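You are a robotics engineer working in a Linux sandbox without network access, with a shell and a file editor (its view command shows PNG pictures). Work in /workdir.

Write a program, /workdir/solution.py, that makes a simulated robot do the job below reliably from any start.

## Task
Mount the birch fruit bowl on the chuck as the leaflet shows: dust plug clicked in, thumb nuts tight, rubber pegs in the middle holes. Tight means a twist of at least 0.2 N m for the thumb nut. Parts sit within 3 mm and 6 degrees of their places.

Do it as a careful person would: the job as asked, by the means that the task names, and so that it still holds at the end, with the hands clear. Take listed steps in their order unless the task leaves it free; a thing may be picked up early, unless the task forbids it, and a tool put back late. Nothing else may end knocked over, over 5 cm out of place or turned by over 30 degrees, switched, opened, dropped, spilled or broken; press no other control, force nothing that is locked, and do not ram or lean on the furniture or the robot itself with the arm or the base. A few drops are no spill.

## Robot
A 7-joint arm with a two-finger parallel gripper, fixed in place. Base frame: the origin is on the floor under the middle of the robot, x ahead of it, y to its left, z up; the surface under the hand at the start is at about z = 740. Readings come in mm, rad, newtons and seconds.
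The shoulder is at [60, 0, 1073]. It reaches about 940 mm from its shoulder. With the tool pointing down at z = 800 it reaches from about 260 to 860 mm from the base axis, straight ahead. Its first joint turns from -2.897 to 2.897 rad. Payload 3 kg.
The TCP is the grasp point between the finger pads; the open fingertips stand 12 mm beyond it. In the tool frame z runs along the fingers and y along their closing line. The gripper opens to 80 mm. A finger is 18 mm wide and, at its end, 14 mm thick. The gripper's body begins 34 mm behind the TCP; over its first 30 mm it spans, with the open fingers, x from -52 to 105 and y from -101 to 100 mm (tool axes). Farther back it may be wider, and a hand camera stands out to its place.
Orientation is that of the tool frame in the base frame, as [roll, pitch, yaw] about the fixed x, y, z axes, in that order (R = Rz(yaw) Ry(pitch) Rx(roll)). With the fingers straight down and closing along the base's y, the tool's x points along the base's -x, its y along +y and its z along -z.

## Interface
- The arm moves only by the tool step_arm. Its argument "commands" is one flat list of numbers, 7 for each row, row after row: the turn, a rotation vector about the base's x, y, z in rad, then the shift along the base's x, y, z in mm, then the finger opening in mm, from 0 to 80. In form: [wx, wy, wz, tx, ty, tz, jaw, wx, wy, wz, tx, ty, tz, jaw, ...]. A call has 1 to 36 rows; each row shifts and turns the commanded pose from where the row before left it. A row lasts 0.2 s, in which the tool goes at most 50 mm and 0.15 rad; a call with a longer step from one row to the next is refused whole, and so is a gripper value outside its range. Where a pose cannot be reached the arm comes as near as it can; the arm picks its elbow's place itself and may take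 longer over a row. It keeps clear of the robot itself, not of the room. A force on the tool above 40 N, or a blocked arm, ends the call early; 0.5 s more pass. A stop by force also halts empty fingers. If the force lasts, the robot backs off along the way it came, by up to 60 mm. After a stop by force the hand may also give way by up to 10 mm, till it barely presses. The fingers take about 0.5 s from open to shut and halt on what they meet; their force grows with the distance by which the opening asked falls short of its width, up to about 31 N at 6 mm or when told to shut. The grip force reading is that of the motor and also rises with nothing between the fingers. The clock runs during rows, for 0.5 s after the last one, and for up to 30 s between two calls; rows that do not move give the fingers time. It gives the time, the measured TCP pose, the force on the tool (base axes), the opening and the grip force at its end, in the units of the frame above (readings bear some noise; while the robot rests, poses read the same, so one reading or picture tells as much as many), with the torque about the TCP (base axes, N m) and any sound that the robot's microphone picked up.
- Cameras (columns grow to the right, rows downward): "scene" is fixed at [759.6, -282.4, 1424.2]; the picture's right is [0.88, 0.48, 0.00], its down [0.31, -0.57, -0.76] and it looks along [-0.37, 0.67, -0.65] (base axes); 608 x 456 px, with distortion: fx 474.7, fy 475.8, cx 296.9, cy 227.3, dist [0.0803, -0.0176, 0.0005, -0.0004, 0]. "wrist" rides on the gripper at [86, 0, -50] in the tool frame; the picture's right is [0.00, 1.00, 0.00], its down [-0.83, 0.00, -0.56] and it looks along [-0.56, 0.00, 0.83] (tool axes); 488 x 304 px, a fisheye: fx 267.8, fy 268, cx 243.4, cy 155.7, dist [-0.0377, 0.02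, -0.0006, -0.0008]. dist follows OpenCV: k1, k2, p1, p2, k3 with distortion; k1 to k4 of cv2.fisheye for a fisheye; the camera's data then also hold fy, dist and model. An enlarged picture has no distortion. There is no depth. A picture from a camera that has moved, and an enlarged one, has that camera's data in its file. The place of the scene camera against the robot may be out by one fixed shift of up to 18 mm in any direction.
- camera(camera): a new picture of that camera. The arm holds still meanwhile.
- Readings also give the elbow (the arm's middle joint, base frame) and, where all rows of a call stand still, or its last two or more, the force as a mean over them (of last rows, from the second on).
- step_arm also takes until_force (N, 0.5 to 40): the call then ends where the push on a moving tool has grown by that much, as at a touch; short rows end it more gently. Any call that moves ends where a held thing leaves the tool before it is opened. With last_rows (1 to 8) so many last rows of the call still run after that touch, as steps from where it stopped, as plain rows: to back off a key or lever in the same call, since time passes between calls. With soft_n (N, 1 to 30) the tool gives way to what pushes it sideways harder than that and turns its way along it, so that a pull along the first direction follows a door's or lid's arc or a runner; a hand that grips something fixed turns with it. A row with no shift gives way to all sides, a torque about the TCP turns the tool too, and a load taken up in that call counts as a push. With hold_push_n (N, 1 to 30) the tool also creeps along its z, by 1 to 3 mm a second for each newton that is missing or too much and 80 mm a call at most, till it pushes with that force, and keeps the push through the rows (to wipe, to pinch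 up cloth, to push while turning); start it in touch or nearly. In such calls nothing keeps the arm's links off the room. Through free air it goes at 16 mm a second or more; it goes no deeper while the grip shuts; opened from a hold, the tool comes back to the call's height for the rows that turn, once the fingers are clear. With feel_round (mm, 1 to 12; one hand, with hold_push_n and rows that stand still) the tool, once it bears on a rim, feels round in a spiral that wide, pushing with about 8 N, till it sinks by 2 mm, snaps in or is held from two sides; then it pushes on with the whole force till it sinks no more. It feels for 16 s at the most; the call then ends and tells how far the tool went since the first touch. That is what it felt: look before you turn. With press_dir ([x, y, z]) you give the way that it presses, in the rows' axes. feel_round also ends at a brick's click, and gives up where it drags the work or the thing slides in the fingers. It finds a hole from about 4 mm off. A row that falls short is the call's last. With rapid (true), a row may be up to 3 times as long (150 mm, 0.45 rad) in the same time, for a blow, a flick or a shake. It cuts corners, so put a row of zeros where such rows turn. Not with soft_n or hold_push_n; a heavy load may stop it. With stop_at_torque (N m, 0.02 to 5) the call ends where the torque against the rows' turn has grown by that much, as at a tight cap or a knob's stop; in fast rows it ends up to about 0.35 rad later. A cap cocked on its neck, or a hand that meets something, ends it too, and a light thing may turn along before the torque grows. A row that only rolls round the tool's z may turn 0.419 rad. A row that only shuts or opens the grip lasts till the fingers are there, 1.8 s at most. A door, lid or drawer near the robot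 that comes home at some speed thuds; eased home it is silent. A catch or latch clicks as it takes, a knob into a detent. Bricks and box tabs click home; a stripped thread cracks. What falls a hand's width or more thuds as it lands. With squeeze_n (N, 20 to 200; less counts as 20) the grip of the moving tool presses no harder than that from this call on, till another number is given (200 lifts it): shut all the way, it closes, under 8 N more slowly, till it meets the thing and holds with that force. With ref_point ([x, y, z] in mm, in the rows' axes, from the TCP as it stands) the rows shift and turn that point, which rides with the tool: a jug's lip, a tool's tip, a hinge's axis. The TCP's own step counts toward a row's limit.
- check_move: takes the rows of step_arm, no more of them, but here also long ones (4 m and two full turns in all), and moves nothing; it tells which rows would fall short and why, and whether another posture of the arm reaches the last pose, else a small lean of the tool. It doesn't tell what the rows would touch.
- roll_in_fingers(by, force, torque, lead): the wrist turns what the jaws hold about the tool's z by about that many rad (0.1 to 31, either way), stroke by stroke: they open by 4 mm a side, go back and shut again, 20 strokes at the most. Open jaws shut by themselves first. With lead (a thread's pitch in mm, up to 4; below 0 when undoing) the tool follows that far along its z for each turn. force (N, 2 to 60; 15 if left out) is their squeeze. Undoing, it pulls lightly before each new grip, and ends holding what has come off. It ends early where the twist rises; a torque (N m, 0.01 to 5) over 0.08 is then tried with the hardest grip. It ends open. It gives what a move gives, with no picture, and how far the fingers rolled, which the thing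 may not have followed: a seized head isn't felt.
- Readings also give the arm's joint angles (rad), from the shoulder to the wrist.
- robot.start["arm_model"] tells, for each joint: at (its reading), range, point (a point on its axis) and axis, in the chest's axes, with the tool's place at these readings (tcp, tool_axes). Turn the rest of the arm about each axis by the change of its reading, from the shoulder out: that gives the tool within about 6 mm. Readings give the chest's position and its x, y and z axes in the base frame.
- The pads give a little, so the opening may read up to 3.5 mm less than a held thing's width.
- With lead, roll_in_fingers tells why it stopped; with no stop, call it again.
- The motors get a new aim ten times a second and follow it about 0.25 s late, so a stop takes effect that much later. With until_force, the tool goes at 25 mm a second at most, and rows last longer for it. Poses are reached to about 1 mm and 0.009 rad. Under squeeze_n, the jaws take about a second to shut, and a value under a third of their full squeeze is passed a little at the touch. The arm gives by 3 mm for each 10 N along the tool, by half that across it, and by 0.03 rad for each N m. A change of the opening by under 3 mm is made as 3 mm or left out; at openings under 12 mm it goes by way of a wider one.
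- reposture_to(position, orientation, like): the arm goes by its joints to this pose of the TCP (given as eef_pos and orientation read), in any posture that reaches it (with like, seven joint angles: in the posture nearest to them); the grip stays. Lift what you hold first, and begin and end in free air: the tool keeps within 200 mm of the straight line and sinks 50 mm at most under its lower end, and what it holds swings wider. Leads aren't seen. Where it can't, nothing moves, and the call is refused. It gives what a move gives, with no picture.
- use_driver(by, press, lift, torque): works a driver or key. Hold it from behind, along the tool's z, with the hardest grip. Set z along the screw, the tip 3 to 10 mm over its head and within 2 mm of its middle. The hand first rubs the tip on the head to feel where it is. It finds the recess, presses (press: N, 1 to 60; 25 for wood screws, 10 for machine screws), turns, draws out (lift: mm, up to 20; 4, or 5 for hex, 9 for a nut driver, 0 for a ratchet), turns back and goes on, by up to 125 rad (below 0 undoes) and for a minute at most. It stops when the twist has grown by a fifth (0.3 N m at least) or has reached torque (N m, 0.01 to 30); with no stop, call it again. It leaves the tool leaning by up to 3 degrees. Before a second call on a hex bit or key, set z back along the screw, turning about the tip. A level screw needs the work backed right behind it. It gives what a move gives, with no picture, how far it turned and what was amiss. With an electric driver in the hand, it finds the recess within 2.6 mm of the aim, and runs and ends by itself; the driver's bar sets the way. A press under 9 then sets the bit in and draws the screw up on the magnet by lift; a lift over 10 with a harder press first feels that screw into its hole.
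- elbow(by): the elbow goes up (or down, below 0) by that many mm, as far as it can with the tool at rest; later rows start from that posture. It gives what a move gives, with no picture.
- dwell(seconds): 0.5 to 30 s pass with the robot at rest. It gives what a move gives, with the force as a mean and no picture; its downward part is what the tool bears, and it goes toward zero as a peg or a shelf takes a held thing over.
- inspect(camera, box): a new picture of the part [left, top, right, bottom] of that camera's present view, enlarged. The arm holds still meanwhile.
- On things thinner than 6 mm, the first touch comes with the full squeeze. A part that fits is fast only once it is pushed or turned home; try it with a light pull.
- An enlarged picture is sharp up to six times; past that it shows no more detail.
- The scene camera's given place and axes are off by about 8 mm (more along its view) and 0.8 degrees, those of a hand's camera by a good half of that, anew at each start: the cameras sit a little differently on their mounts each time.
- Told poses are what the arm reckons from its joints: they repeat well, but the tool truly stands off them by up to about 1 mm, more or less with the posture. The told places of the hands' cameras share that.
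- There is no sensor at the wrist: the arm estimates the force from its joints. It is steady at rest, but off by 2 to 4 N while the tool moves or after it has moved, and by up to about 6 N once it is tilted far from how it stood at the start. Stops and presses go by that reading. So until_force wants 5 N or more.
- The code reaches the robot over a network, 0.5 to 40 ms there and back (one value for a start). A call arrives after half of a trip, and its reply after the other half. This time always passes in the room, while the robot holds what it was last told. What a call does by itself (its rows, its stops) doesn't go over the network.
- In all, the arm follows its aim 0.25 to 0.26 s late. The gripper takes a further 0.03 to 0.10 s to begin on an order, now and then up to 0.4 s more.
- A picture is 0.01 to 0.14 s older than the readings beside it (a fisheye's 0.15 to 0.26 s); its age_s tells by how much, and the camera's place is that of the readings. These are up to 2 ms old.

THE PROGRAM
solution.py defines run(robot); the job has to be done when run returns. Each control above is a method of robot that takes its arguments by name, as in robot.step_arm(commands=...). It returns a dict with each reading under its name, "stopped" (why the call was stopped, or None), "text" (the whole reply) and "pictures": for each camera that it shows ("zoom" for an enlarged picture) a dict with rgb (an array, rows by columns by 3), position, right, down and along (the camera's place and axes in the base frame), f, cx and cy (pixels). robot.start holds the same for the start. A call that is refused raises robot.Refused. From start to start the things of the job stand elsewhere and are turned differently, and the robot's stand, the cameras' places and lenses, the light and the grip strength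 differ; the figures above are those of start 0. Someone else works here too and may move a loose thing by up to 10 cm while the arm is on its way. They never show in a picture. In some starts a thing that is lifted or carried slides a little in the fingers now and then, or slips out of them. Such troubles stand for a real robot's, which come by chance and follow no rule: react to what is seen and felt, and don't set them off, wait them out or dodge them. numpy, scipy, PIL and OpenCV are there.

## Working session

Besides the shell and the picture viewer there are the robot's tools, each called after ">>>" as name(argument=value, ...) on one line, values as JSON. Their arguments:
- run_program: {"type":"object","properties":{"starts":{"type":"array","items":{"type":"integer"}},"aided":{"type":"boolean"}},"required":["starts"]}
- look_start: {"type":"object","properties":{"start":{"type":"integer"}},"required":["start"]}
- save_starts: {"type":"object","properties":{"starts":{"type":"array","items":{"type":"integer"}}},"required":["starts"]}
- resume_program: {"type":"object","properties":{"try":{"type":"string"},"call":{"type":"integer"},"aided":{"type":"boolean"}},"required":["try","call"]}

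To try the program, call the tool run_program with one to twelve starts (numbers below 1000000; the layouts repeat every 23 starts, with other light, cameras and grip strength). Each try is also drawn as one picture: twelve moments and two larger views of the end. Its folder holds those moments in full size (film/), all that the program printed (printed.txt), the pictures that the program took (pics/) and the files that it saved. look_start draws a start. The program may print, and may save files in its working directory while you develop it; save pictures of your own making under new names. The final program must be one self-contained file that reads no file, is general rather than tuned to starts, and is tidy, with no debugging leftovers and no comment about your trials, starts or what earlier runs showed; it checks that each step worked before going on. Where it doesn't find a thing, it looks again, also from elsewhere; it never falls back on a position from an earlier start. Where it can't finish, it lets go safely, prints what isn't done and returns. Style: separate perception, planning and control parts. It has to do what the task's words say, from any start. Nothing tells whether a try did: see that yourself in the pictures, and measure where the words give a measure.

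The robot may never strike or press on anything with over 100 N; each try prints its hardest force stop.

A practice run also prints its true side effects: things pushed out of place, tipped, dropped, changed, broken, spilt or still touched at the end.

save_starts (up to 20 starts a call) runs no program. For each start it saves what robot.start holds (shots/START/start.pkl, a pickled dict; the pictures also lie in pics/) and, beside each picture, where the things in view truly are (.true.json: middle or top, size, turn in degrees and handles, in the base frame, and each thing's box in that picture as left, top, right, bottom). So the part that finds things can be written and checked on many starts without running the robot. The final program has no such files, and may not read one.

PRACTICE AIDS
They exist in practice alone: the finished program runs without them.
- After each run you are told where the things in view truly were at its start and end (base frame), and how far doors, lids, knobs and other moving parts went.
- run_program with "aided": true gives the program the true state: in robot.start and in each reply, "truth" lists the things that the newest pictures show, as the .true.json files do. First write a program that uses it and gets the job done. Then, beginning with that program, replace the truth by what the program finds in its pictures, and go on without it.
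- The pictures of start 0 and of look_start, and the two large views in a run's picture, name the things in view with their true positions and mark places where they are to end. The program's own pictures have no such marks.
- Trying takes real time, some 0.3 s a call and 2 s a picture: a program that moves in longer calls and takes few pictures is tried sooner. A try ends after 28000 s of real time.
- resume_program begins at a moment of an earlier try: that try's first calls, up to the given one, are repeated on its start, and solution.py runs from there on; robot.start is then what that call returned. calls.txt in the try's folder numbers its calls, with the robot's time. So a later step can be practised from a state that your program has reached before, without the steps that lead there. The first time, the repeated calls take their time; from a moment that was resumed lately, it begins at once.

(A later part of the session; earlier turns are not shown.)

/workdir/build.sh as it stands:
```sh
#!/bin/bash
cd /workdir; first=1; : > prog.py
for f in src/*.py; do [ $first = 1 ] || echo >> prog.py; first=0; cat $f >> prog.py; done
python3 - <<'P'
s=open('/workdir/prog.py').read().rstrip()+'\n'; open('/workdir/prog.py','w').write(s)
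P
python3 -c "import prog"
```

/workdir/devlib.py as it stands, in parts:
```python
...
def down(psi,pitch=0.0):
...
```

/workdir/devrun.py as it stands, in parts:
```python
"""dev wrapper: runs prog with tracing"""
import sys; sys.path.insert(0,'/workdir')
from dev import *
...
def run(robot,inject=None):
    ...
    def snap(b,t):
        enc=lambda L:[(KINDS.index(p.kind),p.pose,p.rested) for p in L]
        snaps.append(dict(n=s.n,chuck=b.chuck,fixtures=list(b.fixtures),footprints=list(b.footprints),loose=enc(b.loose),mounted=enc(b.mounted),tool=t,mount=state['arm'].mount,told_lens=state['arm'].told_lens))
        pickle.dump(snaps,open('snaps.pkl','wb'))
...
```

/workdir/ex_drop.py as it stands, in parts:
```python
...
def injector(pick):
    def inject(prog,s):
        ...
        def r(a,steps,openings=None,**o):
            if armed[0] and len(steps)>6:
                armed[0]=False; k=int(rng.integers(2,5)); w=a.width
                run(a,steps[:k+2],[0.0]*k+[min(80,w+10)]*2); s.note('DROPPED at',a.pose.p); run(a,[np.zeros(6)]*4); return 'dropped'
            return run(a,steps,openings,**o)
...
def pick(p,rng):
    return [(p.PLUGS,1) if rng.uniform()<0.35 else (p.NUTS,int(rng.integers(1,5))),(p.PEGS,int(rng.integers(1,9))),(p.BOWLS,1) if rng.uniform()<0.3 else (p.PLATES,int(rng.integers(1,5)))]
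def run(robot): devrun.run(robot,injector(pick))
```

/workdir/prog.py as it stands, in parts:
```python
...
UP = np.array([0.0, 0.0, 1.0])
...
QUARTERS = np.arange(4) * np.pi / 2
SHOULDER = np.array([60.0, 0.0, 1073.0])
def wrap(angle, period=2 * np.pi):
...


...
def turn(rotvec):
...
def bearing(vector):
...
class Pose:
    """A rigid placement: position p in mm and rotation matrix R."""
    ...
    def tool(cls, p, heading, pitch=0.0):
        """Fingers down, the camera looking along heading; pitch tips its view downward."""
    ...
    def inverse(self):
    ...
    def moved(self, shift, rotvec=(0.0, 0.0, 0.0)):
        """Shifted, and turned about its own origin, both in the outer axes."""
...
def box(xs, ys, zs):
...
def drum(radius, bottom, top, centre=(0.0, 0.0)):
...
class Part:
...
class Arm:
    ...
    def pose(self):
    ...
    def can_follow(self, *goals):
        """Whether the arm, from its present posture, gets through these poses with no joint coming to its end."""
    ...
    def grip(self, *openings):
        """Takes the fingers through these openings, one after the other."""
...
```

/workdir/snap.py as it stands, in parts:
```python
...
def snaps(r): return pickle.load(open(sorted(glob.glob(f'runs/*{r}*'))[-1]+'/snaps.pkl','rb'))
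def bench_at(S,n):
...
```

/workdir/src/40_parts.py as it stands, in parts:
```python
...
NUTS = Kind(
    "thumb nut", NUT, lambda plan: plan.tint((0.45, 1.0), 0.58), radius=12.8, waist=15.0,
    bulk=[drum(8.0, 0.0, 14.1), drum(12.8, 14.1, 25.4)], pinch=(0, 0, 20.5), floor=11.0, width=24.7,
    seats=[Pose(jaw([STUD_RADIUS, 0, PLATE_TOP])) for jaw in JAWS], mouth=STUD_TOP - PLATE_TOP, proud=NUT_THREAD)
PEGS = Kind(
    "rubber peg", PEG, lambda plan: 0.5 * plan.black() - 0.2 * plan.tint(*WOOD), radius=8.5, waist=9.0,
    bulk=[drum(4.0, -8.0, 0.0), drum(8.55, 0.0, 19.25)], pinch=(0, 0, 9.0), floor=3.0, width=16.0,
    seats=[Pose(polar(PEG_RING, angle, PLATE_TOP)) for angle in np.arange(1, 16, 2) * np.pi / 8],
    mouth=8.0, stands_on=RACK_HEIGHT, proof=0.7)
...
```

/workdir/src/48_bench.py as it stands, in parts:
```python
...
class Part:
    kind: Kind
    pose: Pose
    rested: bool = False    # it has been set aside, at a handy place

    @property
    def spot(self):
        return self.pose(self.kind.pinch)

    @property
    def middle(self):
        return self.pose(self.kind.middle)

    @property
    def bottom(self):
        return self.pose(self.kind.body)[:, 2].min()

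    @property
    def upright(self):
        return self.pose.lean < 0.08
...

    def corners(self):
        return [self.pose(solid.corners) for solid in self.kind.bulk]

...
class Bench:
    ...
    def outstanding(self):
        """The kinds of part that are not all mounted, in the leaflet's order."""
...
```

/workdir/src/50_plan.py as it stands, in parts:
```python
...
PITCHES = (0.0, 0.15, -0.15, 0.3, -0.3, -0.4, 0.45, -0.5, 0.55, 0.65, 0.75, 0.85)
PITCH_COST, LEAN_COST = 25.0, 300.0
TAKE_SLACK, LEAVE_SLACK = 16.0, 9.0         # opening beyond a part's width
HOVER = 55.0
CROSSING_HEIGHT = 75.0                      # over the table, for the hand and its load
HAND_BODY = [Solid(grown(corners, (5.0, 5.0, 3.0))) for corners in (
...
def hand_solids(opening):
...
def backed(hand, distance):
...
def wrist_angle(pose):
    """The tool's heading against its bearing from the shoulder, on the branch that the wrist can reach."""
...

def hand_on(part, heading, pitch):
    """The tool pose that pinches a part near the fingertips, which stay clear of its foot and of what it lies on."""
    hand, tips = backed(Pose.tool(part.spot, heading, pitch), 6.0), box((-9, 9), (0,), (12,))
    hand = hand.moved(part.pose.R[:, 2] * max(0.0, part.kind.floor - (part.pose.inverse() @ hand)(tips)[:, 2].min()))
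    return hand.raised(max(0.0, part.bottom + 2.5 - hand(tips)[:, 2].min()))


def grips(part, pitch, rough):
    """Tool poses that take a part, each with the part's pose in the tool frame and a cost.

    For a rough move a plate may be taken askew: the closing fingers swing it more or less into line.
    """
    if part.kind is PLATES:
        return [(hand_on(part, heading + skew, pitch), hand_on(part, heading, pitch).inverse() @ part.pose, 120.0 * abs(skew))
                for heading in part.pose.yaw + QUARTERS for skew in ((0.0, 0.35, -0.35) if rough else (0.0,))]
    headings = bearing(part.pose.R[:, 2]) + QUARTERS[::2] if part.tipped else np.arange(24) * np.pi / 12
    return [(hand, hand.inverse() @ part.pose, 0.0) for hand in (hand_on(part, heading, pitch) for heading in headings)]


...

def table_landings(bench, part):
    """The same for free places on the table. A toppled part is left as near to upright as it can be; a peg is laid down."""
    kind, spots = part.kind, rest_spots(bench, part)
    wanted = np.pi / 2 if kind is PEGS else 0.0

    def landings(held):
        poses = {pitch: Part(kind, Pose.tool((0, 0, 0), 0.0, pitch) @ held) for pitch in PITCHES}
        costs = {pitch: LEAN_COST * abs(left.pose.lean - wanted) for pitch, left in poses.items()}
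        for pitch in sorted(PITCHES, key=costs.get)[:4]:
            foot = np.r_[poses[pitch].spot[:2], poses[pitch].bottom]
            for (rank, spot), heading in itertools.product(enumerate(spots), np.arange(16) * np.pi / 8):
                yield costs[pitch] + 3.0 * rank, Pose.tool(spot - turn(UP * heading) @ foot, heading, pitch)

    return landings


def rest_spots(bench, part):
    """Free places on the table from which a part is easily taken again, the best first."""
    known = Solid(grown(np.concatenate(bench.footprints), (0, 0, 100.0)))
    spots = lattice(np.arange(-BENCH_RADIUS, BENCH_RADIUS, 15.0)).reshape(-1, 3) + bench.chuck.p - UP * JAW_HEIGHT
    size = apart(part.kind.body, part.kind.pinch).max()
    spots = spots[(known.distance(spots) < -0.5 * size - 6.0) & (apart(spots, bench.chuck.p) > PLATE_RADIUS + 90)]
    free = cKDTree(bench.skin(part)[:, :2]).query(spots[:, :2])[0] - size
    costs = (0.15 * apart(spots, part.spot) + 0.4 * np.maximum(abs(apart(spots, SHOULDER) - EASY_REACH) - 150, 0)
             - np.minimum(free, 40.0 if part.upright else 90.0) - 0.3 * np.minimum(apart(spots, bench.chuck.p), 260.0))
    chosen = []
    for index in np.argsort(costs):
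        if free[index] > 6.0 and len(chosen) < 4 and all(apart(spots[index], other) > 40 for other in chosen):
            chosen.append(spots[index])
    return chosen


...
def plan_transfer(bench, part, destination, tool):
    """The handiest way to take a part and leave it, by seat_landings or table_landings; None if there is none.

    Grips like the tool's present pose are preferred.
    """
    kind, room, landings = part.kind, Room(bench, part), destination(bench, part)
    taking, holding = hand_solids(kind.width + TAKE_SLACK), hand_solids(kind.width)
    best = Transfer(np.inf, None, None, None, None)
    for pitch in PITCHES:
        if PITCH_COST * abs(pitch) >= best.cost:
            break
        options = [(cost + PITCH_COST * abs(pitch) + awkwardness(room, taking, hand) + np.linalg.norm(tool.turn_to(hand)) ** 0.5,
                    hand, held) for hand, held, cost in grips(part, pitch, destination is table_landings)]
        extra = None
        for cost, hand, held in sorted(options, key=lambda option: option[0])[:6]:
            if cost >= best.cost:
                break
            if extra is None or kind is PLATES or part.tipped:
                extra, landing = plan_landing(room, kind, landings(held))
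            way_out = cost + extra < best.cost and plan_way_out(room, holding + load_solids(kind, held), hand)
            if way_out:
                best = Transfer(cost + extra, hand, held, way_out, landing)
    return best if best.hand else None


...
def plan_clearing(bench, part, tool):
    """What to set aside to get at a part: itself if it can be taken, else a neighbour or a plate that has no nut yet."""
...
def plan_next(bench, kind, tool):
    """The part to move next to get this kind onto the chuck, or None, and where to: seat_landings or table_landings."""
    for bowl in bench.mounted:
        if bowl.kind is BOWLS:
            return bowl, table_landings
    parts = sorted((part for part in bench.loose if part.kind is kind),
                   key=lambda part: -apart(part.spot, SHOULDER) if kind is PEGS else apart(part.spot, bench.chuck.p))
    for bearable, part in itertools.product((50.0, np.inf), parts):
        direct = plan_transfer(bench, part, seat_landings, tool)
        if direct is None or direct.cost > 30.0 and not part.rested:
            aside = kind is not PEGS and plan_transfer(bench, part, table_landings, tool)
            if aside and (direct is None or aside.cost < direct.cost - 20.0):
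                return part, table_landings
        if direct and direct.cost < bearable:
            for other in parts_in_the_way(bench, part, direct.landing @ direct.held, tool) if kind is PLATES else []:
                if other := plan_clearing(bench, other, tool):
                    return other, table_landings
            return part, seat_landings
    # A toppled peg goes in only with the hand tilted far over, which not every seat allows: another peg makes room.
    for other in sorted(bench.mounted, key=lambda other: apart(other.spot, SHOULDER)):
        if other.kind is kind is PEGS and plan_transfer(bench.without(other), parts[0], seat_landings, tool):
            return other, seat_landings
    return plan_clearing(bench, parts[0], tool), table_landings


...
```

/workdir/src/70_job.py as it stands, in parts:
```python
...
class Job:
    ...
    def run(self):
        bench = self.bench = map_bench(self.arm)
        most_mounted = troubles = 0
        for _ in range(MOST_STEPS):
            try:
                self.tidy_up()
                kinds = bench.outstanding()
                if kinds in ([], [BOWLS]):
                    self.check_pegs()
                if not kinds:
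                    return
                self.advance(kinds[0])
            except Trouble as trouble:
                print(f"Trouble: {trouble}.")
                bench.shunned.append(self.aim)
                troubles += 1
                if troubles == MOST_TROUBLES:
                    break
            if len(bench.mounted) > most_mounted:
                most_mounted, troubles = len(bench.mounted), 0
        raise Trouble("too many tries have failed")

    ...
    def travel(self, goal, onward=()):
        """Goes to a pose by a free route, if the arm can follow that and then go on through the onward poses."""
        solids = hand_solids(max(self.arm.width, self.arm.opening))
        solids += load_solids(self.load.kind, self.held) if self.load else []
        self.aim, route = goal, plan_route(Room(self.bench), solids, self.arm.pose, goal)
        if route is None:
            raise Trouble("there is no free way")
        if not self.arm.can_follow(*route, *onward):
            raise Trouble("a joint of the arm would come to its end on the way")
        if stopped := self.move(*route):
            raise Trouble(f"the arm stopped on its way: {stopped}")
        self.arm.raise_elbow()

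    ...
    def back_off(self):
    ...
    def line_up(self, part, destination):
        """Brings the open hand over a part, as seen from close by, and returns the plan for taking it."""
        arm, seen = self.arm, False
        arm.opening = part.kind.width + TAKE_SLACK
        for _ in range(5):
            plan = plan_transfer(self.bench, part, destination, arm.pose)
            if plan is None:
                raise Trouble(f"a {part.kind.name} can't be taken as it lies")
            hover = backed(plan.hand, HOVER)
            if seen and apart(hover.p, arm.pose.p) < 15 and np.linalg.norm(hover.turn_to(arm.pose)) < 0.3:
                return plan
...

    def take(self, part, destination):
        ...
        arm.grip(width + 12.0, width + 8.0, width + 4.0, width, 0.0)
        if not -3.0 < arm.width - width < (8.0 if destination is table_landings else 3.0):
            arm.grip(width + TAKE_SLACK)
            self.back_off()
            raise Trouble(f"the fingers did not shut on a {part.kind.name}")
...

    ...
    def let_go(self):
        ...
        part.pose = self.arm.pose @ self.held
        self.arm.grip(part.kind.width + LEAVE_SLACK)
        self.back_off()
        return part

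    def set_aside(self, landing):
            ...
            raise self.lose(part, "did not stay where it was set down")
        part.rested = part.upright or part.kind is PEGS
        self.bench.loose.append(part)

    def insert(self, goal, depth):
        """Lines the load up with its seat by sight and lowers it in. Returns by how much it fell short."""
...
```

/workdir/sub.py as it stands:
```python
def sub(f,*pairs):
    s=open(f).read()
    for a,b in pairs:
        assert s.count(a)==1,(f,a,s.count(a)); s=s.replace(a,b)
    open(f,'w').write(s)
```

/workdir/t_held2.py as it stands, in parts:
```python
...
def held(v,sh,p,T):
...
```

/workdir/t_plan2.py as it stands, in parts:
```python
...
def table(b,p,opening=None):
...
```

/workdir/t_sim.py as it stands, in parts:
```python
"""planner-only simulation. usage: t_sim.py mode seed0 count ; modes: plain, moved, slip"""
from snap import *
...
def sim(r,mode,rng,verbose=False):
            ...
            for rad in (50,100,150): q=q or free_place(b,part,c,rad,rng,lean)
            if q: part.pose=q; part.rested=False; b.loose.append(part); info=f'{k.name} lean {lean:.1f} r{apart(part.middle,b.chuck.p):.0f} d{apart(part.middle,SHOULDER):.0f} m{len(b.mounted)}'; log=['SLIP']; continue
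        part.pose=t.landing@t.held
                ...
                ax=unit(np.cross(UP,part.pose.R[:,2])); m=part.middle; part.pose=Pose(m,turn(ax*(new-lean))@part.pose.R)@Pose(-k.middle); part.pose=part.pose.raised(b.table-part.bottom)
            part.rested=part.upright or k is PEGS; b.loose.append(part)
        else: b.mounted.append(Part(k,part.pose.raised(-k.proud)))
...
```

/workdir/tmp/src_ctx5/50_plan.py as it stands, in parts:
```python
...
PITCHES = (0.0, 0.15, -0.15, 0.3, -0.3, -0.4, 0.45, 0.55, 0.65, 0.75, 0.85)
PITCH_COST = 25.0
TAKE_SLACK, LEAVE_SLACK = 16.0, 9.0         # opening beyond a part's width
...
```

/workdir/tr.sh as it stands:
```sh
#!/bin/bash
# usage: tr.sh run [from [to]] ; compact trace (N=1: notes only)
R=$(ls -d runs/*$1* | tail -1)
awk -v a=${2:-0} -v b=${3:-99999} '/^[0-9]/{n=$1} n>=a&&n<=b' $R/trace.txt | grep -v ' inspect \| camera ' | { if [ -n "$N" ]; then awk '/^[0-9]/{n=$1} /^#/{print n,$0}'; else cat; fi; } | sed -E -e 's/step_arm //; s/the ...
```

```bash
cd /workdir && cat > tmp/e1.py <<'E'
import sys; sys.path.insert(0,'/workdir')
from sub import sub
sub('src/40_parts.py',
("bulk=[drum(4.0, -8.0, 0.0), drum(8.55","bulk=[drum(3.0, -7.7, 0.0), drum(8.55"))
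sub('src/48_bench.py',
('''    rested: bool = False    # it has been set aside, at a handy place
''','''    rests: int = 0          # how often it has been set aside
'''),
('''        return self.pose(self.kind.body)[:, 2].min()
''','''        return np.concatenate(self.corners())[:, 2].min()
'''),
('''    def corners(self):
''','''    @property
    def rested(self):
        """Whether setting it aside has done all the good that it can."""
        return self.rests >= (1 if self.upright else 3)

    def corners(self):
'''))
sub('src/50_plan.py',
('''TAKE_SLACK, LEAVE_SLACK = 16.0, 9.0         # opening beyond a part's width
''','''TAKE_SLACK, LEAVE_SLACK = 16.0, 9.0         # opening beyond a part's width
ROUGH_SLACK = 13.0                          # what a part that is taken askew may measure beyond its width
'''),
('''def hand_on(part, heading, pitch):
    """The tool pose that pinches a part near the fingertips, which stay clear of its foot and of what it lies on."""
    hand, tips = backed(Pose.tool(part.spot, heading, pitch), 6.0), box((-9, 9), (0,), (12,))
    hand = hand.moved(part.pose.R[:, 2] * max(0.0, part.kind.floor - (part.pose.inverse() @ hand)(tips)[:, 2].min()))
    return''','''def opening_for(part):
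    return part.kind.width + TAKE_SLACK + 6.0 * part.tipped


def hand_on(part, heading, pitch):
    """The tool pose that pinches a part near the fingertips, which stay clear of its foot and of what it lies on."""
    hand, tips = backed(Pose.tool(part.spot, heading, pitch), 6.0), box((-9, 9), (0,), (12,))
    axis = part.pose.R[:, 2]
    if abs(axis @ hand.R[:, 1]) < 0.2:
        hand = hand.moved(axis * max(0.0, part.kind.floor - (part.pose.inverse() @ hand)(tips)[:, 2].min()))
    else:
        hand = hand.moved(np.concatenate(part.corners()).mean(axis=0) - part.spot)
    return'''),
('''    For a rough move a plate may be taken askew: the closing fingers swing it more or less into line.
''','''    For a rough move a plate or a toppled part may be taken askew: the closing
    fingers swing it more or less into line.
'''),
('''    headings = bearing(part.pose.R[:, 2]) + QUARTERS[::2] if part.tipped else np.arange(24) * np.pi / 12
    return [(hand, hand.inverse() @ part.pose, 0.0) for hand in (hand_on(part, heading, pitch) for heading in headings)]
''','''    hands = [(hand_on(part, part.tipped * bearing(part.pose.R[:, 2]) + step * np.pi / 12, pitch), part.tipped and step % 12 > 0)
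             for step in range(24)]
    return [(hand, hand.inverse() @ part.pose, 40.0 * askew) for hand, askew in hands if rough or not askew]
'''),
('''A toppled part is left as near to upright as it can be; a peg is laid down."""
''','''
    A toppled part is left as near to upright as it can be, and a peg is laid
    down. What stays lying has its head away from the arm, handy for righting.
    """
'''),
('''    """The same for free places on the table. 
''','''    """The same for free places on the table.

'''),
('''            foot = np.r_[poses[pitch].spot[:2], poses[pitch].bottom]
            for (rank, spot), heading in itertools.product(enumerate(spots), np.arange(16) * np.pi / 8):
                yield costs[pitch] + 3.0 * rank, Pose.tool(spot - turn(UP * heading) @ foot, heading, pitch)
''','''            left = poses[pitch]
            foot = np.r_[left.spot[:2], left.bottom]
            for (rank, spot), heading in itertools.product(enumerate(spots), np.arange(16) * np.pi / 8):
                astray = abs(wrap(heading + bearing(left.pose.R[:, 2]) - bearing(spot - SHOULDER))) * (left.pose.lean > 0.4)
                yield costs[pitch] + 3.0 * rank + 10.0 * astray, Pose.tool(spot - turn(UP * heading) @ foot, heading, pitch)
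'''),
("taking, holding = hand_solids(kind.width + TAKE_SLACK), hand_solids(kind.width)","taking, holding = hand_solids(opening_for(part)), hand_solids(kind.width)"),
('''                return part, table_landings
        if direct and''','''                return part, table_landings
        if direct is None and kind is NUTS and (other := plan_clearing(bench, part, tool)):
            return other, table_landings
        if direct and'''))
sub('src/70_job.py',
("        arm.opening = part.kind.width + TAKE_SLACK\n        for _ in range(5):\n","        for _ in range(5):\n            arm.opening = opening_for(part)\n"),
("            arm.grip(width + TAKE_SLACK)\n","            arm.grip(opening_for(part))\n"),
("(8.0 if destination is table_landings else 3.0)","(ROUGH_SLACK if destination is table_landings else 3.0)"),
("        part.rested = part.upright or part.kind is PEGS\n","        part.rests += 1\n"),
("        self.arm.grip(part.kind.width + LEAVE_SLACK)\n        self.back_off()\n        return part","        self.arm.grip(self.arm.width + LEAVE_SLACK)\n        self.back_off()\n        return part"),
('''        if not self.arm.can_follow(*route, *onward):
''','''        if not self.arm.can_follow(*route, *onward):
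            self.bench.shunned += onward[-1:]
'''))
sub('devrun.py',("p.pose,p.rested)","p.pose,p.rests)"))
sub('t_sim.py',("part.rested=False;","part.rests=0;"),("part.rested=part.upright or k is PEGS;","part.rests+=1;"))
E
python3 tmp/e1.py && ./build.sh && cat > t_next.py <<'E'
from t_map import *
import time
for r in sys.argv[1:]:
    r,n=(r.split(':')+[99999])[:2]; b,s=bench_at(snaps(r),int(n)); k=b.outstanding()[0]; t0=time.time()
    part,dest=plan_next(b,k,s['tool']); t=part and plan_transfer(b,part,dest,s['tool'])
    print(r,part and (part.kind.name,part.spot.round(),dest.__name__,f'c{t.cost:.0f} pitch {np.pi-t.hand.lean:.2f} w {wrist_angle(t.hand):.1f} skew {abs(t.held.R[1,2]):.2f} -> {np.pi-t.landing.lean:.2f} w {wrist_angle(t.landing):.1f} lean {(t.landing@t.held).lean:.2f}'),f'{time.time()-t0:.0f}s')
E
python3 t_next.py 039_start93:235 039_start97 039_start99 039_start101 032_start72:130
```

```text
039_start93 ('jaw plate', array([494., 317., 838.]), 'table_landings', 'c2 pitch 0.00 w 0.9 skew 0.00 -> 0.00 w 0.4 lean 0.00') 11s
039_start97 None 16s
039_start99 ('rubber peg', array([718., 196., 748.]), 'table_landings', 'c54 pitch 0.15 w 1.9 skew 0.86 -> 0.00 w 2.2 lean 1.58') 9s
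039_start101 ('dust plug', array([446., 351., 753.]), 'table_landings', 'c502 pitch 0.45 w -2.2 skew 0.26 -> 0.75 w 1.9 lean 1.34') 9s
032_start72 ('jaw plate', array([293., 402., 754.]), 'seat_landings', 'c21 pitch 0.00 w -0.3 skew 0.00 -> 0.00 w 2.3 lean 0.00') 9s
```

```bash
cd /workdir && cat > tmp/e1.py <<'E'
import sys,re; sys.path.insert(0,'/workdir')
from sub import sub
s=open('src/50_plan.py').read()
a=s.index('def table_landings('); b=s.index('def rest_spots(')
s=s[:a]+'''def lie_cost(part):
    """The cost of letting a part go at its lean: for its fall to rest, and for the moves that it then takes to right it."""
    lies = ((0.0, 0.1 if part.kind is PEGS else 0.4), (np.pi / 2, 0.6), (np.pi, 0.3))
    return min((120.0 * moves + 150.0 * abs(part.pose.lean - lean)
                for moves, (lean, safe) in enumerate(lies) if abs(part.pose.lean - lean) < safe), default=np.inf)


def table_landings(bench, part):
    """The same for free places on the table. What stays lying is left with its head away from the arm, handy for righting."""
    spots = rest_spots(bench, part)

    def landings(held):
        options = [(Part(part.kind, Pose.tool((0, 0, 0), 0.0, pitch) @ held), pitch) for pitch in PITCHES]
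        for left, pitch in sorted(options, key=lambda option: lie_cost(option[0]))[:4]:
            cost, foot = lie_cost(left), np.r_[left.spot[:2], left.bottom]
            for (rank, spot), heading in itertools.product(enumerate(spots), np.arange(16) * np.pi / 8):
                astray = abs(wrap(heading + bearing(left.pose.R[:, 2]) - bearing(spot - SHOULDER))) * (left.pose.lean > 0.4)
                yield cost + 3.0 * rank + 10.0 * astray, Pose.tool(spot - turn(UP * heading) @ foot, heading, pitch)

    return landings


'''+s[b:]
s=s.replace("PITCH_COST, LEAN_COST = 25.0, 300.0","PITCH_COST = 25.0")
open('src/50_plan.py','w').write(s)
E
python3 tmp/e1.py && ./build.sh && python3 t_next.py 039_start99 039_start101 && (timeout 500 python3 t_sim.py slip 0 6 > tmp/a.txt & timeout 500 python3 t_sim.py slip 6 6 > tmp/b.txt; wait; cat tmp/a.txt tmp/b.txt)
```

```text
039_start99 ('rubber peg', array([718., 196., 748.]), 'table_landings', 'c173 pitch 0.15 w 1.9 skew 0.86 -> 0.00 w 2.2 lean 1.58') 17s
039_start101 ('dust plug', array([446., 351., 753.]), 'table_landings', 'c211 pitch 0.45 w 3.8 skew 0.50 -> 0.55 w 2.3 lean 1.55') 9s
0 69 ok rubber peg lean 1.6 r315 d601 m14 SLIP peg~:54B 33s
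1 79 ok thumb nut lean 1.6 r119 d515 m6 SLIP plate*:2 nut*~:197 nut*~:84 81s
2 70 ok rubber peg lean 1.6 r243 d601 m14 SLIP peg~:59B 27s
3 71 ok rubber peg lean 1.6 r331 d678 m12 SLIP peg~:60 110s
4 72 FAIL rubber peg lean 3.1 r121 d621 m11 SLIP 50s
5 73 FAIL rubber peg lean 3.1 r122 d630 m10 SLIP 138s
6 74 ok thumb nut lean 1.6 r151 d446 m5 SLIP plate*:1 nut*~:178 nut*~:85 113s
7 75 FAIL rubber peg lean 1.6 r102 d360 m15 SLIP 59s
8 76 FAIL rubber peg lean 1.6 r80 d721 m10 SLIP 57s
9 77 ok thumb nut lean 3.1 r234 d494 m7 SLIP nut*~:237 nut*~:131 nut*~:85 91s
10 78 ok rubber peg lean 3.1 r312 d656 m13 SLIP peg*~:238 peg~:36 113s
```

```bash
cd /workdir && N=1 W=120 ./tr.sh 039_start92 262 362 | grep -v "CHUCK\|PLACED\|INSERT\|HELD" | head -24; N=1 W=120 ./tr.sh 039_start99 163 188 | grep -v "CHUCK\|PLACED\|INSERT\|HELD";  N=1 W=120 ./tr.sh 039_start99 360 405 | grep -v "CHUCK\|PLACED\|INSERT\|HELD"
```

```text
262 # LOWER short 8.9
265 # NEXT thumb nut [376. 235. 744.] 3.14 aside
270 # SIGHT thumb nut True [375.12 235.32 743.6 ] 3.14 0.96/0.70x1
270 # PLAN c633 pitch 0.40 w 1.7 -> 0.75 w 0.2 lean 1.99 out 25 to [164. 442. 759.]
279 # LOWER short 2.6
281 # SIGHT thumb nut False [164.46 432.32 751.99] 1.99 0.27/1.00x15
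281 # PRINT Trouble: a thumb nut did not stay where it was set down.
284 # SIGHT thumb nut True [161.84 446.79 752.6 ] 1.23 0.97/1.00x15
284 # NEXT thumb nut [405. 209. 759.] 0.0 
288 # SIGHT thumb nut True [404.65 209.67 759.2 ] 0.0 0.95/1.00x1
288 # PLAN c2 pitch 0.00 w 0.8 -> 0.00 w 0.4 lean 0.00 out 0 to [424. 490. 862.]
297 # LOWER short 7.7
342 # NEXT thumb nut [162. 447. 753.] 1.23 aside
347 # SIGHT thumb nut True [161.53 446.93 753.33] 1.22 0.99/1.00x1
347 # PLAN c48 pitch 0.30 w 0.1 -> 0.85 w 0.6 lean 0.07 out 0 to [163. 451. 765.]
353 # PRINT Trouble: a thumb nut slipped out of the fingers.
355 # SIGHT thumb nut True [161.34 449.62 752.87] 1.22 0.97/1.00x15
355 # NEXT thumb nut [161. 450. 753.] 1.22 aside
359 # SIGHT thumb nut True [161.43 449.14 753.24] 1.2 0.91/1.00x1
359 # PLAN c43 pitch 0.30 w 0.1 -> 0.85 w -0.2 lean 0.05 out 0 to [166. 451. 765.]
163 # PRINT Trouble: a thumb nut slipped out of the fingers.
165 # SIGHT thumb nut True [591.09 326.73 743.83] 3.14 0.87/1.00x15
165 # NEXT thumb nut [591. 327. 744.] 3.14 aside
169 # SIGHT thumb nut True [591.57 326.14 744.08] 3.14 0.96/0.88x1
172 # SIGHT thumb nut True [591.27 326.3 744.17] 3.14 0.94/0.92x1
172 # PLAN c704 pitch 0.15 w -0.8 -> 0.75 w 0.9 lean 2.24 out 0 to [603. 175. 759.]
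180 # LOWER short 3.3
182 # SIGHT thumb nut False [599.97 167.87 751.1 ] 2.24 0.17/1.00x15
182 # PRINT Trouble: a thumb nut did not stay where it was set down.
185 # SIGHT thumb nut True [597.51 151.13 743.87] 3.14 0.87/1.00x15
185 # NEXT jaw plate [420. 678. 755.] 0.0 
364 # NEXT thumb nut [598. 151. 744.] 3.14 aside
367 # SIGHT thumb nut True [596.88 152.16 744.17] 3.14 0.98/1.00x1
367 # PLAN c632 pitch 0.40 w 1.3 -> 0.75 w 0.5 lean 1.99 out 0 to [592. 175. 759.]
376 # LOWER short 2.5
378 # SIGHT thumb nut False [585.44 167.78 751.41] 1.99 0.26/1.00x15
378 # PRINT Trouble: a thumb nut did not stay where it was set down.
383 # SIGHT thumb nut True [596.89 174.14 752.71] 1.22 0.97/1.00x15
383 # NEXT thumb nut [597. 174. 753.] 1.22 aside
387 # SIGHT thumb nut True [596.32 174.66 753.9 ] 1.18 0.92/1.00x1
387 # PLAN c33 pitch 0.30 w 0.5 -> 0.85 w -0.3 lean 0.03 out 0 to [590. 168. 765.]
396 # LOWER short 3.3
398 # SIGHT thumb nut True [587.22 167.09 759.51] 0.03 0.81/1.00x1
398 # NEXT thumb nut [587. 167. 760.] 0.03 
403 # SIGHT thumb nut True [587.24 167.77 759.54] 0.03 0.90/1.00x1
403 # PLAN c0 pitch 0.00 w 0.2 -> 0.03 w 0.3 lean 0.00 out 0 to [492. 488. 862.]
```

```bash
cd /workdir && python3 - <<'E'
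import sys; sys.path.insert(0,'/workdir')
from sub import sub
sub('src/50_plan.py',("(np.pi / 2, 0.6), (np.pi, 0.3))","(np.pi / 2, 0.5), (np.pi, 0.3))"))
sub('ex_drop.py',("k=int(rng.integers(2,5))","k=int(rng.integers(1,min(len(steps)-3,11)))"),
("    return [(p.PLUGS,1) if rng.uniform()<0.35 else (p.NUTS,int(rng.integers(1,5))),(p.PEGS,int(rng.integers(1,9))),(p.BOWLS,1) if rng.uniform()<0.3 else (p.PLATES,int(rng.integers(1,5)))]",
"    return [[(p.PLUGS,1),(p.NUTS,int(rng.integers(1,5))),(p.PLATES,int(rng.integers(1,5)))][rng.choice(3,p=[0.25,0.35,0.4])],(p.PEGS,int(rng.integers(1,9)))]"))
sub('src/70_job.py',('''            except Trouble as trouble:
                print(f"Trouble: {trouble}.")
''','''            except Trouble as trouble:
                print(f"Trouble: {trouble}.")
'''))
E
./build.sh
```

```text
(no output)
```

>>> run_program(starts=[95,96,98,100,102,103,115,122], aided=true)

```text
start 95: the program ran to its end; ended at 4148 s after 1141 calls; force stops 0; side effects: none; picture: runs/040_start95/film.png
truly, at the start (base frame, mm): jaw plate middle [289.0, 398.0, 750.0], turned -139.0 degrees; jaw plate middle [351.0, 661.0, 750.0], turned -131.0 degrees; jaw plate middle [263.0, 847.0, 750.0], turned -31.0 degrees; jaw plate middle [148.0, 604.0, 750.0], turned -7.0 degrees; rubber peg middle [643.0, 127.0, 761.0], turned -45.0 degrees; rubber peg middle [676.0, 95.0, 761.0], turned -45.0 degrees; rubber peg middle [679.0, 163.0, 761.0], turned -45.0 degrees; rubber peg middle [711.0, 130.0, 761.0], turned -45.0 degrees; rubber peg middle [714.0, 198.0, 761.0], turned -45.0 degrees; rubber peg middle [747.0, 165.0, 761.0], turned -45.0 degrees; rubber peg middle [750.0, 233.0, 761.0], turned -45.0 degrees; rubber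 peg middle [782.0, 201.0, 761.0], turned -45.0 degrees; birch fruit bowl middle [586.0, 304.0, 772.0], turned -53.0 degrees; dust plug middle [340.0, 259.0, 753.0], turned 46.0 degrees; thumb nut middle [401.0, 317.0, 752.0], turned -30.0 degrees; thumb nut middle [397.0, 250.0, 752.0], turned -31.0 degrees
truly, at the end (base frame, mm): jaw plate middle [289.0, 398.0, 750.0], turned -139.0 degrees; jaw plate middle [351.0, 661.0, 750.0], turned -131.0 degrees; jaw plate middle [263.0, 847.0, 750.0], turned -31.0 degrees; jaw plate middle [148.0, 604.0, 750.0], turned -7.0 degrees; rubber peg middle [643.0, 127.0, 761.0], turned -45.0 degrees; rubber peg middle [676.0, 95.0, 761.0], turned -45.0 degrees; rubber peg middle [679.0, 163.0, 761.0], turned -45.0 degrees; rubber peg middle [711.0, 130.0, 761.0], turned -45.0 degrees; rubber peg middle [714.0, 198.0, 761.0], turned -45.0 degrees; rubber peg middle [747.0, 165.0, 761.0], turned -45.0 degrees; rubber peg middle [750.0, 233.0, 761.0], turned -45.0 degrees; rubber peg middle [782.0, 201.0, 761.0], turned -45.0 degrees; birch fruit bowl middle [586.0, 304.0, 772.0], turned -53.0 degrees; dust plug middle [443.0, 189.0, 754.0], turned -68.0 degrees; thumb nut middle [401.0, 317.0, 752.0], turned -30.0 degrees; thumb nut middle [398.0, 254.0, 752.0], turned -37.0 degrees
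[107] Trouble: a dust plug slipped out of the fingers.
[1138] Stopped: too many tries have failed. Not done: dust plug, jaw plate, thumb nut, rubber peg, fruit bowl.

start 96: the program ran to its end; ended at 1206 s after 634 calls; force stops 0; side effects: none; picture: runs/040_start96/film.png
truly, at the start (base frame, mm): jaw plate middle [416.0, 62.0, 750.0], turned 61.0 degrees; jaw plate middle [659.0, 162.0, 750.0], turned 77.0 degrees; jaw plate middle [718.0, 334.0, 750.0], turned 111.0 degrees; jaw plate middle [462.0, 296.0, 750.0], turned -5.0 degrees; rubber peg middle [495.0, -415.0, 761.0], turned -90.0 degrees; rubber peg middle [495.0, -461.0, 761.0], turned -90.0 degrees; rubber peg middle [545.0, -415.0, 761.0], turned -90.0 degrees; rubber peg middle [545.0, -461.0, 761.0], turned -90.0 degrees; rubber peg middle [595.0, -415.0, 761.0], turned -90.0 degrees; rubber peg middle [595.0, -461.0, 761.0], turned -90.0 degrees; rubber peg middle [645.0, -415.0, 761.0], turned -90.0 degrees; rubber peg middle [645.0, -461.0, 761.0], turned -90.0 degrees; birch fruit bowl middle [609.0, -194.0, 772.0], turned -87.0 degrees; dust plug middle [404.0, -121.0, 753.0], turned -46.0 degrees; thumb nut middle [382.0, -173.0, 752.0], turned -90.0 degrees; thumb nut middle [474.0, -159.0, 752.0], turned -95.0 degrees
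truly, at the end (base frame, mm): jaw plate middle [620.0, 20.0, 832.0], turned 45.0 degrees; jaw plate middle [620.0, -80.0, 832.0], turned -45.0 degrees; jaw plate middle [520.0, 20.0, 832.0], turned 135.0 degrees; jaw plate middle [520.0, -80.0, 832.0], turned -135.0 degrees; rubber peg middle [474.0, 9.0, 836.0], turned -45.0 degrees; rubber peg middle [474.0, -69.0, 836.0], turned 4.0 degrees; rubber peg middle [530.0, 66.0, 836.0], turned -45.0 degrees; rubber peg middle [530.0, -125.0, 836.0], turned -135.0 degrees; rubber peg middle [610.0, 65.0, 836.0], turned -45.0 degrees; rubber peg middle [610.0, -125.0, 836.0], turned -45.0 degrees; rubber peg middle [665.0, 10.0, 836.0], turned -68.0 degrees; rubber peg middle [666.0, -69.0, 836.0], turned -45.0 degrees; birch fruit bowl middle [570.0, -31.0, 862.0], turned -19.0 degrees
[124] Trouble: a jaw plate slipped out of the fingers.
[178] Trouble: a jaw plate is no longer where it was seen.
[277] Trouble: a thumb nut slipped out of the fingers.
[554] Trouble: a rubber peg slipped out of the fingers.
[631] The bowl is mounted.

start 98: the program ran to its end; ended at 1217 s after 612 calls; force stops 0; side effects: none; picture: runs/040_start98/film.png
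truly, at the start (base frame, mm): jaw plate middle [349.0, 150.0, 750.0], turned -151.0 degrees; jaw plate middle [558.0, 192.0, 750.0], turned -74.0 degrees; jaw plate middle [690.0, 396.0, 750.0], turned -127.0 degrees; jaw plate middle [488.0, 380.0, 750.0], turned 171.0 degrees; rubber peg middle [445.0, -365.0, 761.0], turned -90.0 degrees; rubber peg middle [445.0, -411.0, 761.0], turned -90.0 degrees; rubber peg middle [495.0, -365.0, 761.0], turned -90.0 degrees; rubber peg middle [495.0, -411.0, 761.0], turned -90.0 degrees; rubber peg middle [545.0, -365.0, 761.0], turned -90.0 degrees; rubber peg middle [545.0, -411.0, 761.0], turned -90.0 degrees; rubber peg middle [595.0, -365.0, 761.0], turned -90.0 degrees; rubber peg middle [595.0, -411.0, 761.0], turned -90.0 degrees; birch fruit bowl middle [584.0, -227.0, 772.0], turned -89.0 degrees; dust plug middle [322.0, 8.0, 753.0], turned -95.0 degrees; thumb nut middle [402.0, -6.0, 752.0], turned 158.0 degrees; thumb nut middle [448.0, -118.0, 752.0], turned -80.0 degrees
truly, at the end (base frame, mm): jaw plate middle [570.0, -30.0, 832.0], turned -46.0 degrees; jaw plate middle [570.0, 70.0, 832.0], turned 44.0 degrees; jaw plate middle [470.0, -30.0, 832.0], turned -134.0 degrees; jaw plate middle [470.0, 70.0, 832.0], turned 135.0 degrees; rubber peg middle [424.0, -20.0, 836.0], turned -94.0 degrees; rubber peg middle [481.0, -76.0, 836.0], turned -44.0 degrees; rubber peg middle [480.0, 115.0, 836.0], turned -68.0 degrees; rubber peg middle [559.0, -76.0, 836.0], turned -136.0 degrees; rubber peg middle [560.0, 116.0, 836.0], turned -90.0 degrees; rubber peg middle [615.0, -20.0, 836.0], turned 0.0 degrees; rubber peg middle [424.0, 60.0, 836.0], turned 24.0 degrees; rubber peg middle [616.0, 59.0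, 836.0], turned -23.0 degrees; birch fruit bowl middle [519.0, 21.0, 862.0], turned -67.0 degrees; chuck leaflet middle [827.0, 37.0, 873.0], turned -100.0 degrees
[111] Trouble: a thumb nut slipped out of the fingers.
[441] Trouble: a rubber peg slipped out of the fingers.
[548] Trouble: a rubber peg can't be taken as it lies.
[609] The bowl is mounted.

start 100: the program ran to its end; ended at 1116 s after 645 calls; force stops 0; side effects: none; picture: runs/040_start100/film.png
truly, at the start (base frame, mm): jaw plate middle [256.0, 420.0, 750.0], turned 39.0 degrees; jaw plate middle [401.0, 549.0, 750.0], turned 152.0 degrees; jaw plate middle [317.0, 768.0, 750.0], turned 5.0 degrees; jaw plate middle [153.0, 617.0, 750.0], turned 40.0 degrees; rubber peg middle [679.0, 92.0, 761.0], turned -45.0 degrees; rubber peg middle [711.0, 59.0, 761.0], turned -45.0 degrees; rubber peg middle [714.0, 127.0, 761.0], turned -45.0 degrees; rubber peg middle [747.0, 95.0, 761.0], turned -45.0 degrees; rubber peg middle [750.0, 163.0, 761.0], turned -45.0 degrees; rubber peg middle [782.0, 130.0, 761.0], turned -45.0 degrees; rubber peg middle [785.0, 198.0, 761.0], turned -45.0 degrees; rubber peg middle [817.0, 165.0, 761.0], turned -45.0 degrees; birch fruit bowl middle [650.0, 304.0, 772.0], turned -40.0 degrees; dust plug middle [358.0, 295.0, 753.0], turned 170.0 degrees; thumb nut middle [418.0, 242.0, 752.0], turned -45.0 degrees; thumb nut middle [480.0, 228.0, 752.0], turned -122.0 degrees
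truly, at the end (base frame, mm): jaw plate middle [530.0, 417.0, 832.0], turned 0.0 degrees; jaw plate middle [459.0, 488.0, 832.0], turned 90.0 degrees; jaw plate middle [460.0, 346.0, 832.0], turned -90.0 degrees; jaw plate middle [389.0, 417.0, 832.0], turned -180.0 degrees; rubber peg middle [420.0, 321.0, 836.0], turned -23.0 degrees; rubber peg middle [364.0, 378.0, 836.0], turned 23.0 degrees; rubber peg middle [499.0, 321.0, 836.0], turned -23.0 degrees; rubber peg middle [364.0, 457.0, 836.0], turned 45.0 degrees; rubber peg middle [555.0, 377.0, 836.0], turned 0.0 degrees; rubber peg middle [555.0, 456.0, 836.0], turned 0.0 degrees; rubber peg middle [420.0, 513.0, 836.0], turned -178.0 degrees; rubber peg middle [499.0, 513.0, 836.0], turned 22.0 degrees; birch fruit bowl middle [460.0, 418.0, 862.0], turned -130.0 degrees; chuck leaflet middle [714.0, 613.0, 873.0], turned -33.0 degrees
[314] Trouble: a thumb nut is no longer where it was seen.
[327] Trouble: a thumb nut slipped out of the fingers.
[346] Trouble: a thumb nut did not stay where it was set down.
[499] Trouble: a rubber peg slipped out of the fingers.
[642] The bowl is mounted.

start 102: the program ran to its end; ended at 1281 s after 749 calls; force stops 0; side effects: none; picture: runs/040_start102/film.png
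truly, at the start (base frame, mm): jaw plate middle [385.0, 49.0, 750.0], turned 83.0 degrees; jaw plate middle [598.0, 72.0, 750.0], turned 81.0 degrees; jaw plate middle [704.0, 335.0, 750.0], turned -59.0 degrees; jaw plate middle [384.0, 235.0, 750.0], turned -7.0 degrees; rubber peg middle [445.0, -465.0, 761.0], turned -90.0 degrees; rubber peg middle [445.0, -511.0, 761.0], turned -90.0 degrees; rubber peg middle [495.0, -465.0, 761.0], turned -90.0 degrees; rubber peg middle [495.0, -511.0, 761.0], turned -90.0 degrees; rubber peg middle [545.0, -465.0, 761.0], turned -90.0 degrees; rubber peg middle [545.0, -511.0, 761.0], turned -90.0 degrees; rubber peg middle [595.0, -465.0, 761.0], turned -90.0 degrees; rubber peg middle [595.0, -511.0, 761.0], turned -90.0 degrees; birch fruit bowl middle [586.0, -305.0, 772.0], turned -83.0 degrees; dust plug middle [350.0, -201.0, 753.0], turned -174.0 degrees; thumb nut middle [419.0, -101.0, 752.0], turned -60.0 degrees; thumb nut middle [375.0, -258.0, 752.0], turned -103.0 degrees
truly, at the end (base frame, mm): jaw plate middle [570.0, -30.0, 832.0], turned 45.0 degrees; jaw plate middle [570.0, -130.0, 832.0], turned -45.0 degrees; jaw plate middle [470.0, -30.0, 832.0], turned 136.0 degrees; jaw plate middle [470.0, -130.0, 832.0], turned -135.0 degrees; rubber peg middle [424.0, -41.0, 836.0], turned -66.0 degrees; rubber peg middle [480.0, -175.0, 836.0], turned -45.0 degrees; rubber peg middle [479.0, 16.0, 836.0], turned -44.0 degrees; rubber peg middle [560.0, 15.0, 836.0], turned -45.0 degrees; rubber peg middle [559.0, -175.0, 836.0], turned -135.0 degrees; rubber peg middle [615.0, -41.0, 836.0], turned -23.0 degrees; rubber peg middle [615.0, -119.0, 836.0], turned -23.0 degrees; rubber peg middle [424.0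, -120.0, 836.0], turned -61.0 degrees; birch fruit bowl middle [520.0, -80.0, 862.0], turned -172.0 degrees; chuck leaflet middle [847.0, -120.0, 873.0], turned -94.0 degrees
[173] Trouble: a joint of the arm would come to its end on the way.
[221] Trouble: a jaw plate slipped out of the fingers.
[249] Trouble: a jaw plate slipped out of the fingers.
[442] Trouble: a thumb nut slipped out of the fingers.
[510] Trouble: a rubber peg slipped out of the fingers.
[635] Trouble: a rubber peg can't be taken as it lies.
[685] Trouble: a fruit bowl slipped out of the fingers.
[706] Trouble: a fruit bowl is no longer where it was seen.
[746] The bowl is mounted.

start 103: the program ran to its end; ended at 1290 s after 693 calls; force stops 0; side effects: none; picture: runs/040_start103/film.png
truly, at the start (base frame, mm): jaw plate middle [175.0, 430.0, 750.0], turned 44.0 degrees; jaw plate middle [317.0, 626.0, 750.0], turned -58.0 degrees; jaw plate middle [204.0, 847.0, 750.0], turned -55.0 degrees; jaw plate middle [44.0, 650.0, 750.0], turned 170.0 degrees; rubber peg middle [573.0, 127.0, 761.0], turned -45.0 degrees; rubber peg middle [605.0, 95.0, 761.0], turned -45.0 degrees; rubber peg middle [608.0, 163.0, 761.0], turned -45.0 degrees; rubber peg middle [641.0, 130.0, 761.0], turned -45.0 degrees; rubber peg middle [643.0, 198.0, 761.0], turned -45.0 degrees; rubber peg middle [676.0, 165.0, 761.0], turned -45.0 degrees; rubber peg middle [679.0, 233.0, 761.0], turned -45.0 degrees; rubber peg middle [711.0, 201.0, 761.0], turned -45.0 degrees; birch fruit bowl middle [502.0, 328.0, 772.0], turned -57.0 degrees; dust plug middle [284.0, 252.0, 753.0], turned -27.0 degrees; thumb nut middle [298.0, 374.0, 752.0], turned -104.0 degrees; thumb nut middle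 [353.0, 237.0, 752.0], turned 161.0 degrees
truly, at the end (base frame, mm): jaw plate middle [354.0, 523.0, 832.0], turned 90.0 degrees; jaw plate middle [424.0, 453.0, 832.0], turned 1.0 degrees; jaw plate middle [354.0, 382.0, 832.0], turned -90.0 degrees; jaw plate middle [283.0, 453.0, 832.0], turned 179.0 degrees; rubber peg middle [314.0, 357.0, 836.0], turned 0.0 degrees; rubber peg middle [257.0, 414.0, 836.0], turned 44.0 degrees; rubber peg middle [393.0, 357.0, 836.0], turned -44.0 degrees; rubber peg middle [259.0, 492.0, 836.0], turned -46.0 degrees; rubber peg middle [450.0, 413.0, 836.0], turned 0.0 degrees; rubber peg middle [314.0, 547.0, 836.0], turned -45.0 degrees; rubber peg middle [393.0, 548.0, 836.0], turned 45.0 degrees; rubber peg middle [449.0, 493.0, 836.0], turned -77.0 degrees; birch fruit bowl middle [355.0, 451.0, 862.0], turned -127.0 degrees; chuck leaflet middle [604.0, 687.0, 873.0], turned -50.0 degrees
[206] Trouble: a jaw plate slipped out of the fingers.
[241] Trouble: a thumb nut slipped out of the fingers.
[259] Trouble: a thumb nut did not stay where it was set down.
[522] Trouble: a rubber peg slipped out of the fingers.
[690] The bowl is mounted.

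start 115: the program ran to its end; ended at 1695 s after 1291 calls; force stops 0; side effects: jaw nut on the floor; picture: runs/040_start115/film.png
truly, at the start (base frame, mm): jaw plate middle [215.0, 478.0, 750.0], turned 142.0 degrees; jaw plate middle [372.0, 646.0, 750.0], turned 118.0 degrees; jaw plate middle [245.0, 802.0, 750.0], turned -105.0 degrees; jaw plate middle [80.0, 637.0, 750.0], turned -83.0 degrees; rubber peg middle [643.0, 127.0, 761.0], turned -45.0 degrees; rubber peg middle [676.0, 95.0, 761.0], turned -45.0 degrees; rubber peg middle [679.0, 163.0, 761.0], turned -45.0 degrees; rubber peg middle [711.0, 130.0, 761.0], turned -45.0 degrees; rubber peg middle [714.0, 198.0, 761.0], turned -45.0 degrees; rubber peg middle [747.0, 165.0, 761.0], turned -45.0 degrees; rubber peg middle [750.0, 233.0, 761.0], turned -45.0 degrees; rubber peg middle [782.0, 201.0, 761.0], turned -45.0 degrees; birch fruit bowl middle [607.0, 319.0, 772.0], turned -24.0 degrees; dust plug middle [306.0, 394.0, 753.0], turned -93.0 degrees; thumb nut middle [368.0, 302.0, 752.0], turned -28.0 degrees; thumb nut middle [405.0, 209.0, 752.0], turned -158.0 degrees
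truly, at the end (base frame, mm): jaw plate middle [495.0, 453.0, 832.0], turned 0.0 degrees; jaw plate middle [424.0, 523.0, 832.0], turned 89.0 degrees; jaw plate middle [424.0, 382.0, 832.0], turned -90.0 degrees; jaw plate middle [353.0, 453.0, 832.0], turned 180.0 degrees; rubber peg middle [643.0, 127.0, 761.0], turned -45.0 degrees; rubber peg middle [676.0, 95.0, 761.0], turned -45.0 degrees; rubber peg middle [679.0, 163.0, 761.0], turned -45.0 degrees; rubber peg middle [711.0, 130.0, 761.0], turned -45.0 degrees; rubber peg middle [714.0, 198.0, 761.0], turned -45.0 degrees; rubber peg middle [747.0, 165.0, 761.0], turned -45.0 degrees; rubber peg middle [750.0, 233.0, 761.0], turned -45.0 degrees; rubber peg middle [782.0, 201.0, 761.0], turned -45.0 degrees; birch fruit bowl middle [607.0, 319.0, 772.0], turned -24.0 degrees; dust plug middle [424.0, 453.0, 820.0], turned -70.0 degrees; thumb nut middle [424.0, 491.0, 842.0], turned 62.0 degrees; thumb nut middle [462.0, 453.0, 842.0], turned -77.0 degrees
[191] Trouble: a thumb nut slipped out of the fingers.
[204] Trouble: a thumb nut slipped out of the fingers.
[284] Trouble: a thumb nut did not stay where it was set down.
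[584] Trouble: a thumb nut was not found.
[684] Trouble: a thumb nut was not found.
[785] Trouble: a thumb nut was not found.
[886] Trouble: a thumb nut was not found.
[986] Trouble: a thumb nut was not found.
[1086] Trouble: a thumb nut was not found.
[1187] Trouble: a thumb nut was not found.
[1288] Trouble: a thumb nut was not found.
[1288] Stopped: too many tries have failed. Not done: thumb nut, rubber peg, fruit bowl.

start 122: the program ran to its end; ended at 1107 s after 636 calls; force stops 0; side effects: none; picture: runs/040_start122/film.png
truly, at the start (base frame, mm): jaw plate middle [274.0, 550.0, 750.0], turned 133.0 degrees; jaw plate middle [480.0, 704.0, 750.0], turned 143.0 degrees; jaw plate middle [320.0, 812.0, 750.0], turned -88.0 degrees; jaw plate middle [133.0, 673.0, 750.0], turned 31.0 degrees; rubber peg middle [750.0, 163.0, 761.0], turned -45.0 degrees; rubber peg middle [782.0, 130.0, 761.0], turned -45.0 degrees; rubber peg middle [785.0, 198.0, 761.0], turned -45.0 degrees; rubber peg middle [817.0, 165.0, 761.0], turned -45.0 degrees; rubber peg middle [820.0, 233.0, 761.0], turned -45.0 degrees; rubber peg middle [853.0, 201.0, 761.0], turned -45.0 degrees; rubber peg middle [856.0, 269.0, 761.0], turned -45.0 degrees; rubber peg middle [888.0, 236.0, 761.0], turned -45.0 degrees; birch fruit bowl middle [705.0, 343.0, 772.0], turned -47.0 degrees; dust plug middle [345.0, 392.0, 753.0], turned -48.0 degrees; thumb nut middle [530.0, 367.0, 752.0], turned -39.0 degrees; thumb nut middle [507.0, 275.0, 752.0], turned 145.0 degrees
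truly, at the end (base frame, mm): jaw plate middle [601.0, 488.0, 832.0], turned 0.0 degrees; jaw plate middle [530.0, 559.0, 832.0], turned 90.0 degrees; jaw plate middle [530.0, 417.0, 832.0], turned -90.0 degrees; jaw plate middle [459.0, 488.0, 832.0], turned 180.0 degrees; rubber peg middle [491.0, 392.0, 836.0], turned -43.0 degrees; rubber peg middle [434.0, 448.0, 836.0], turned 23.0 degrees; rubber peg middle [570.0, 393.0, 836.0], turned -67.0 degrees; rubber peg middle [626.0, 527.0, 836.0], turned -68.0 degrees; rubber peg middle [434.0, 527.0, 836.0], turned -112.0 degrees; rubber peg middle [570.0, 583.0, 836.0], turned -45.0 degrees; rubber peg middle [625.0, 448.0, 836.0], turned 112.0 degrees; rubber peg middle [491.0, 584.0, 836.0], turned -90.0 degrees; birch fruit bowl middle [529.0, 489.0, 862.0], turned -92.0 degrees; chuck leaflet middle [800.0, 595.0, 873.0], turned -38.0 degrees
[204] Trouble: a jaw plate slipped out of the fingers.
[574] Trouble: a rubber peg slipped out of the fingers.
[633] The bowl is mounted.
```

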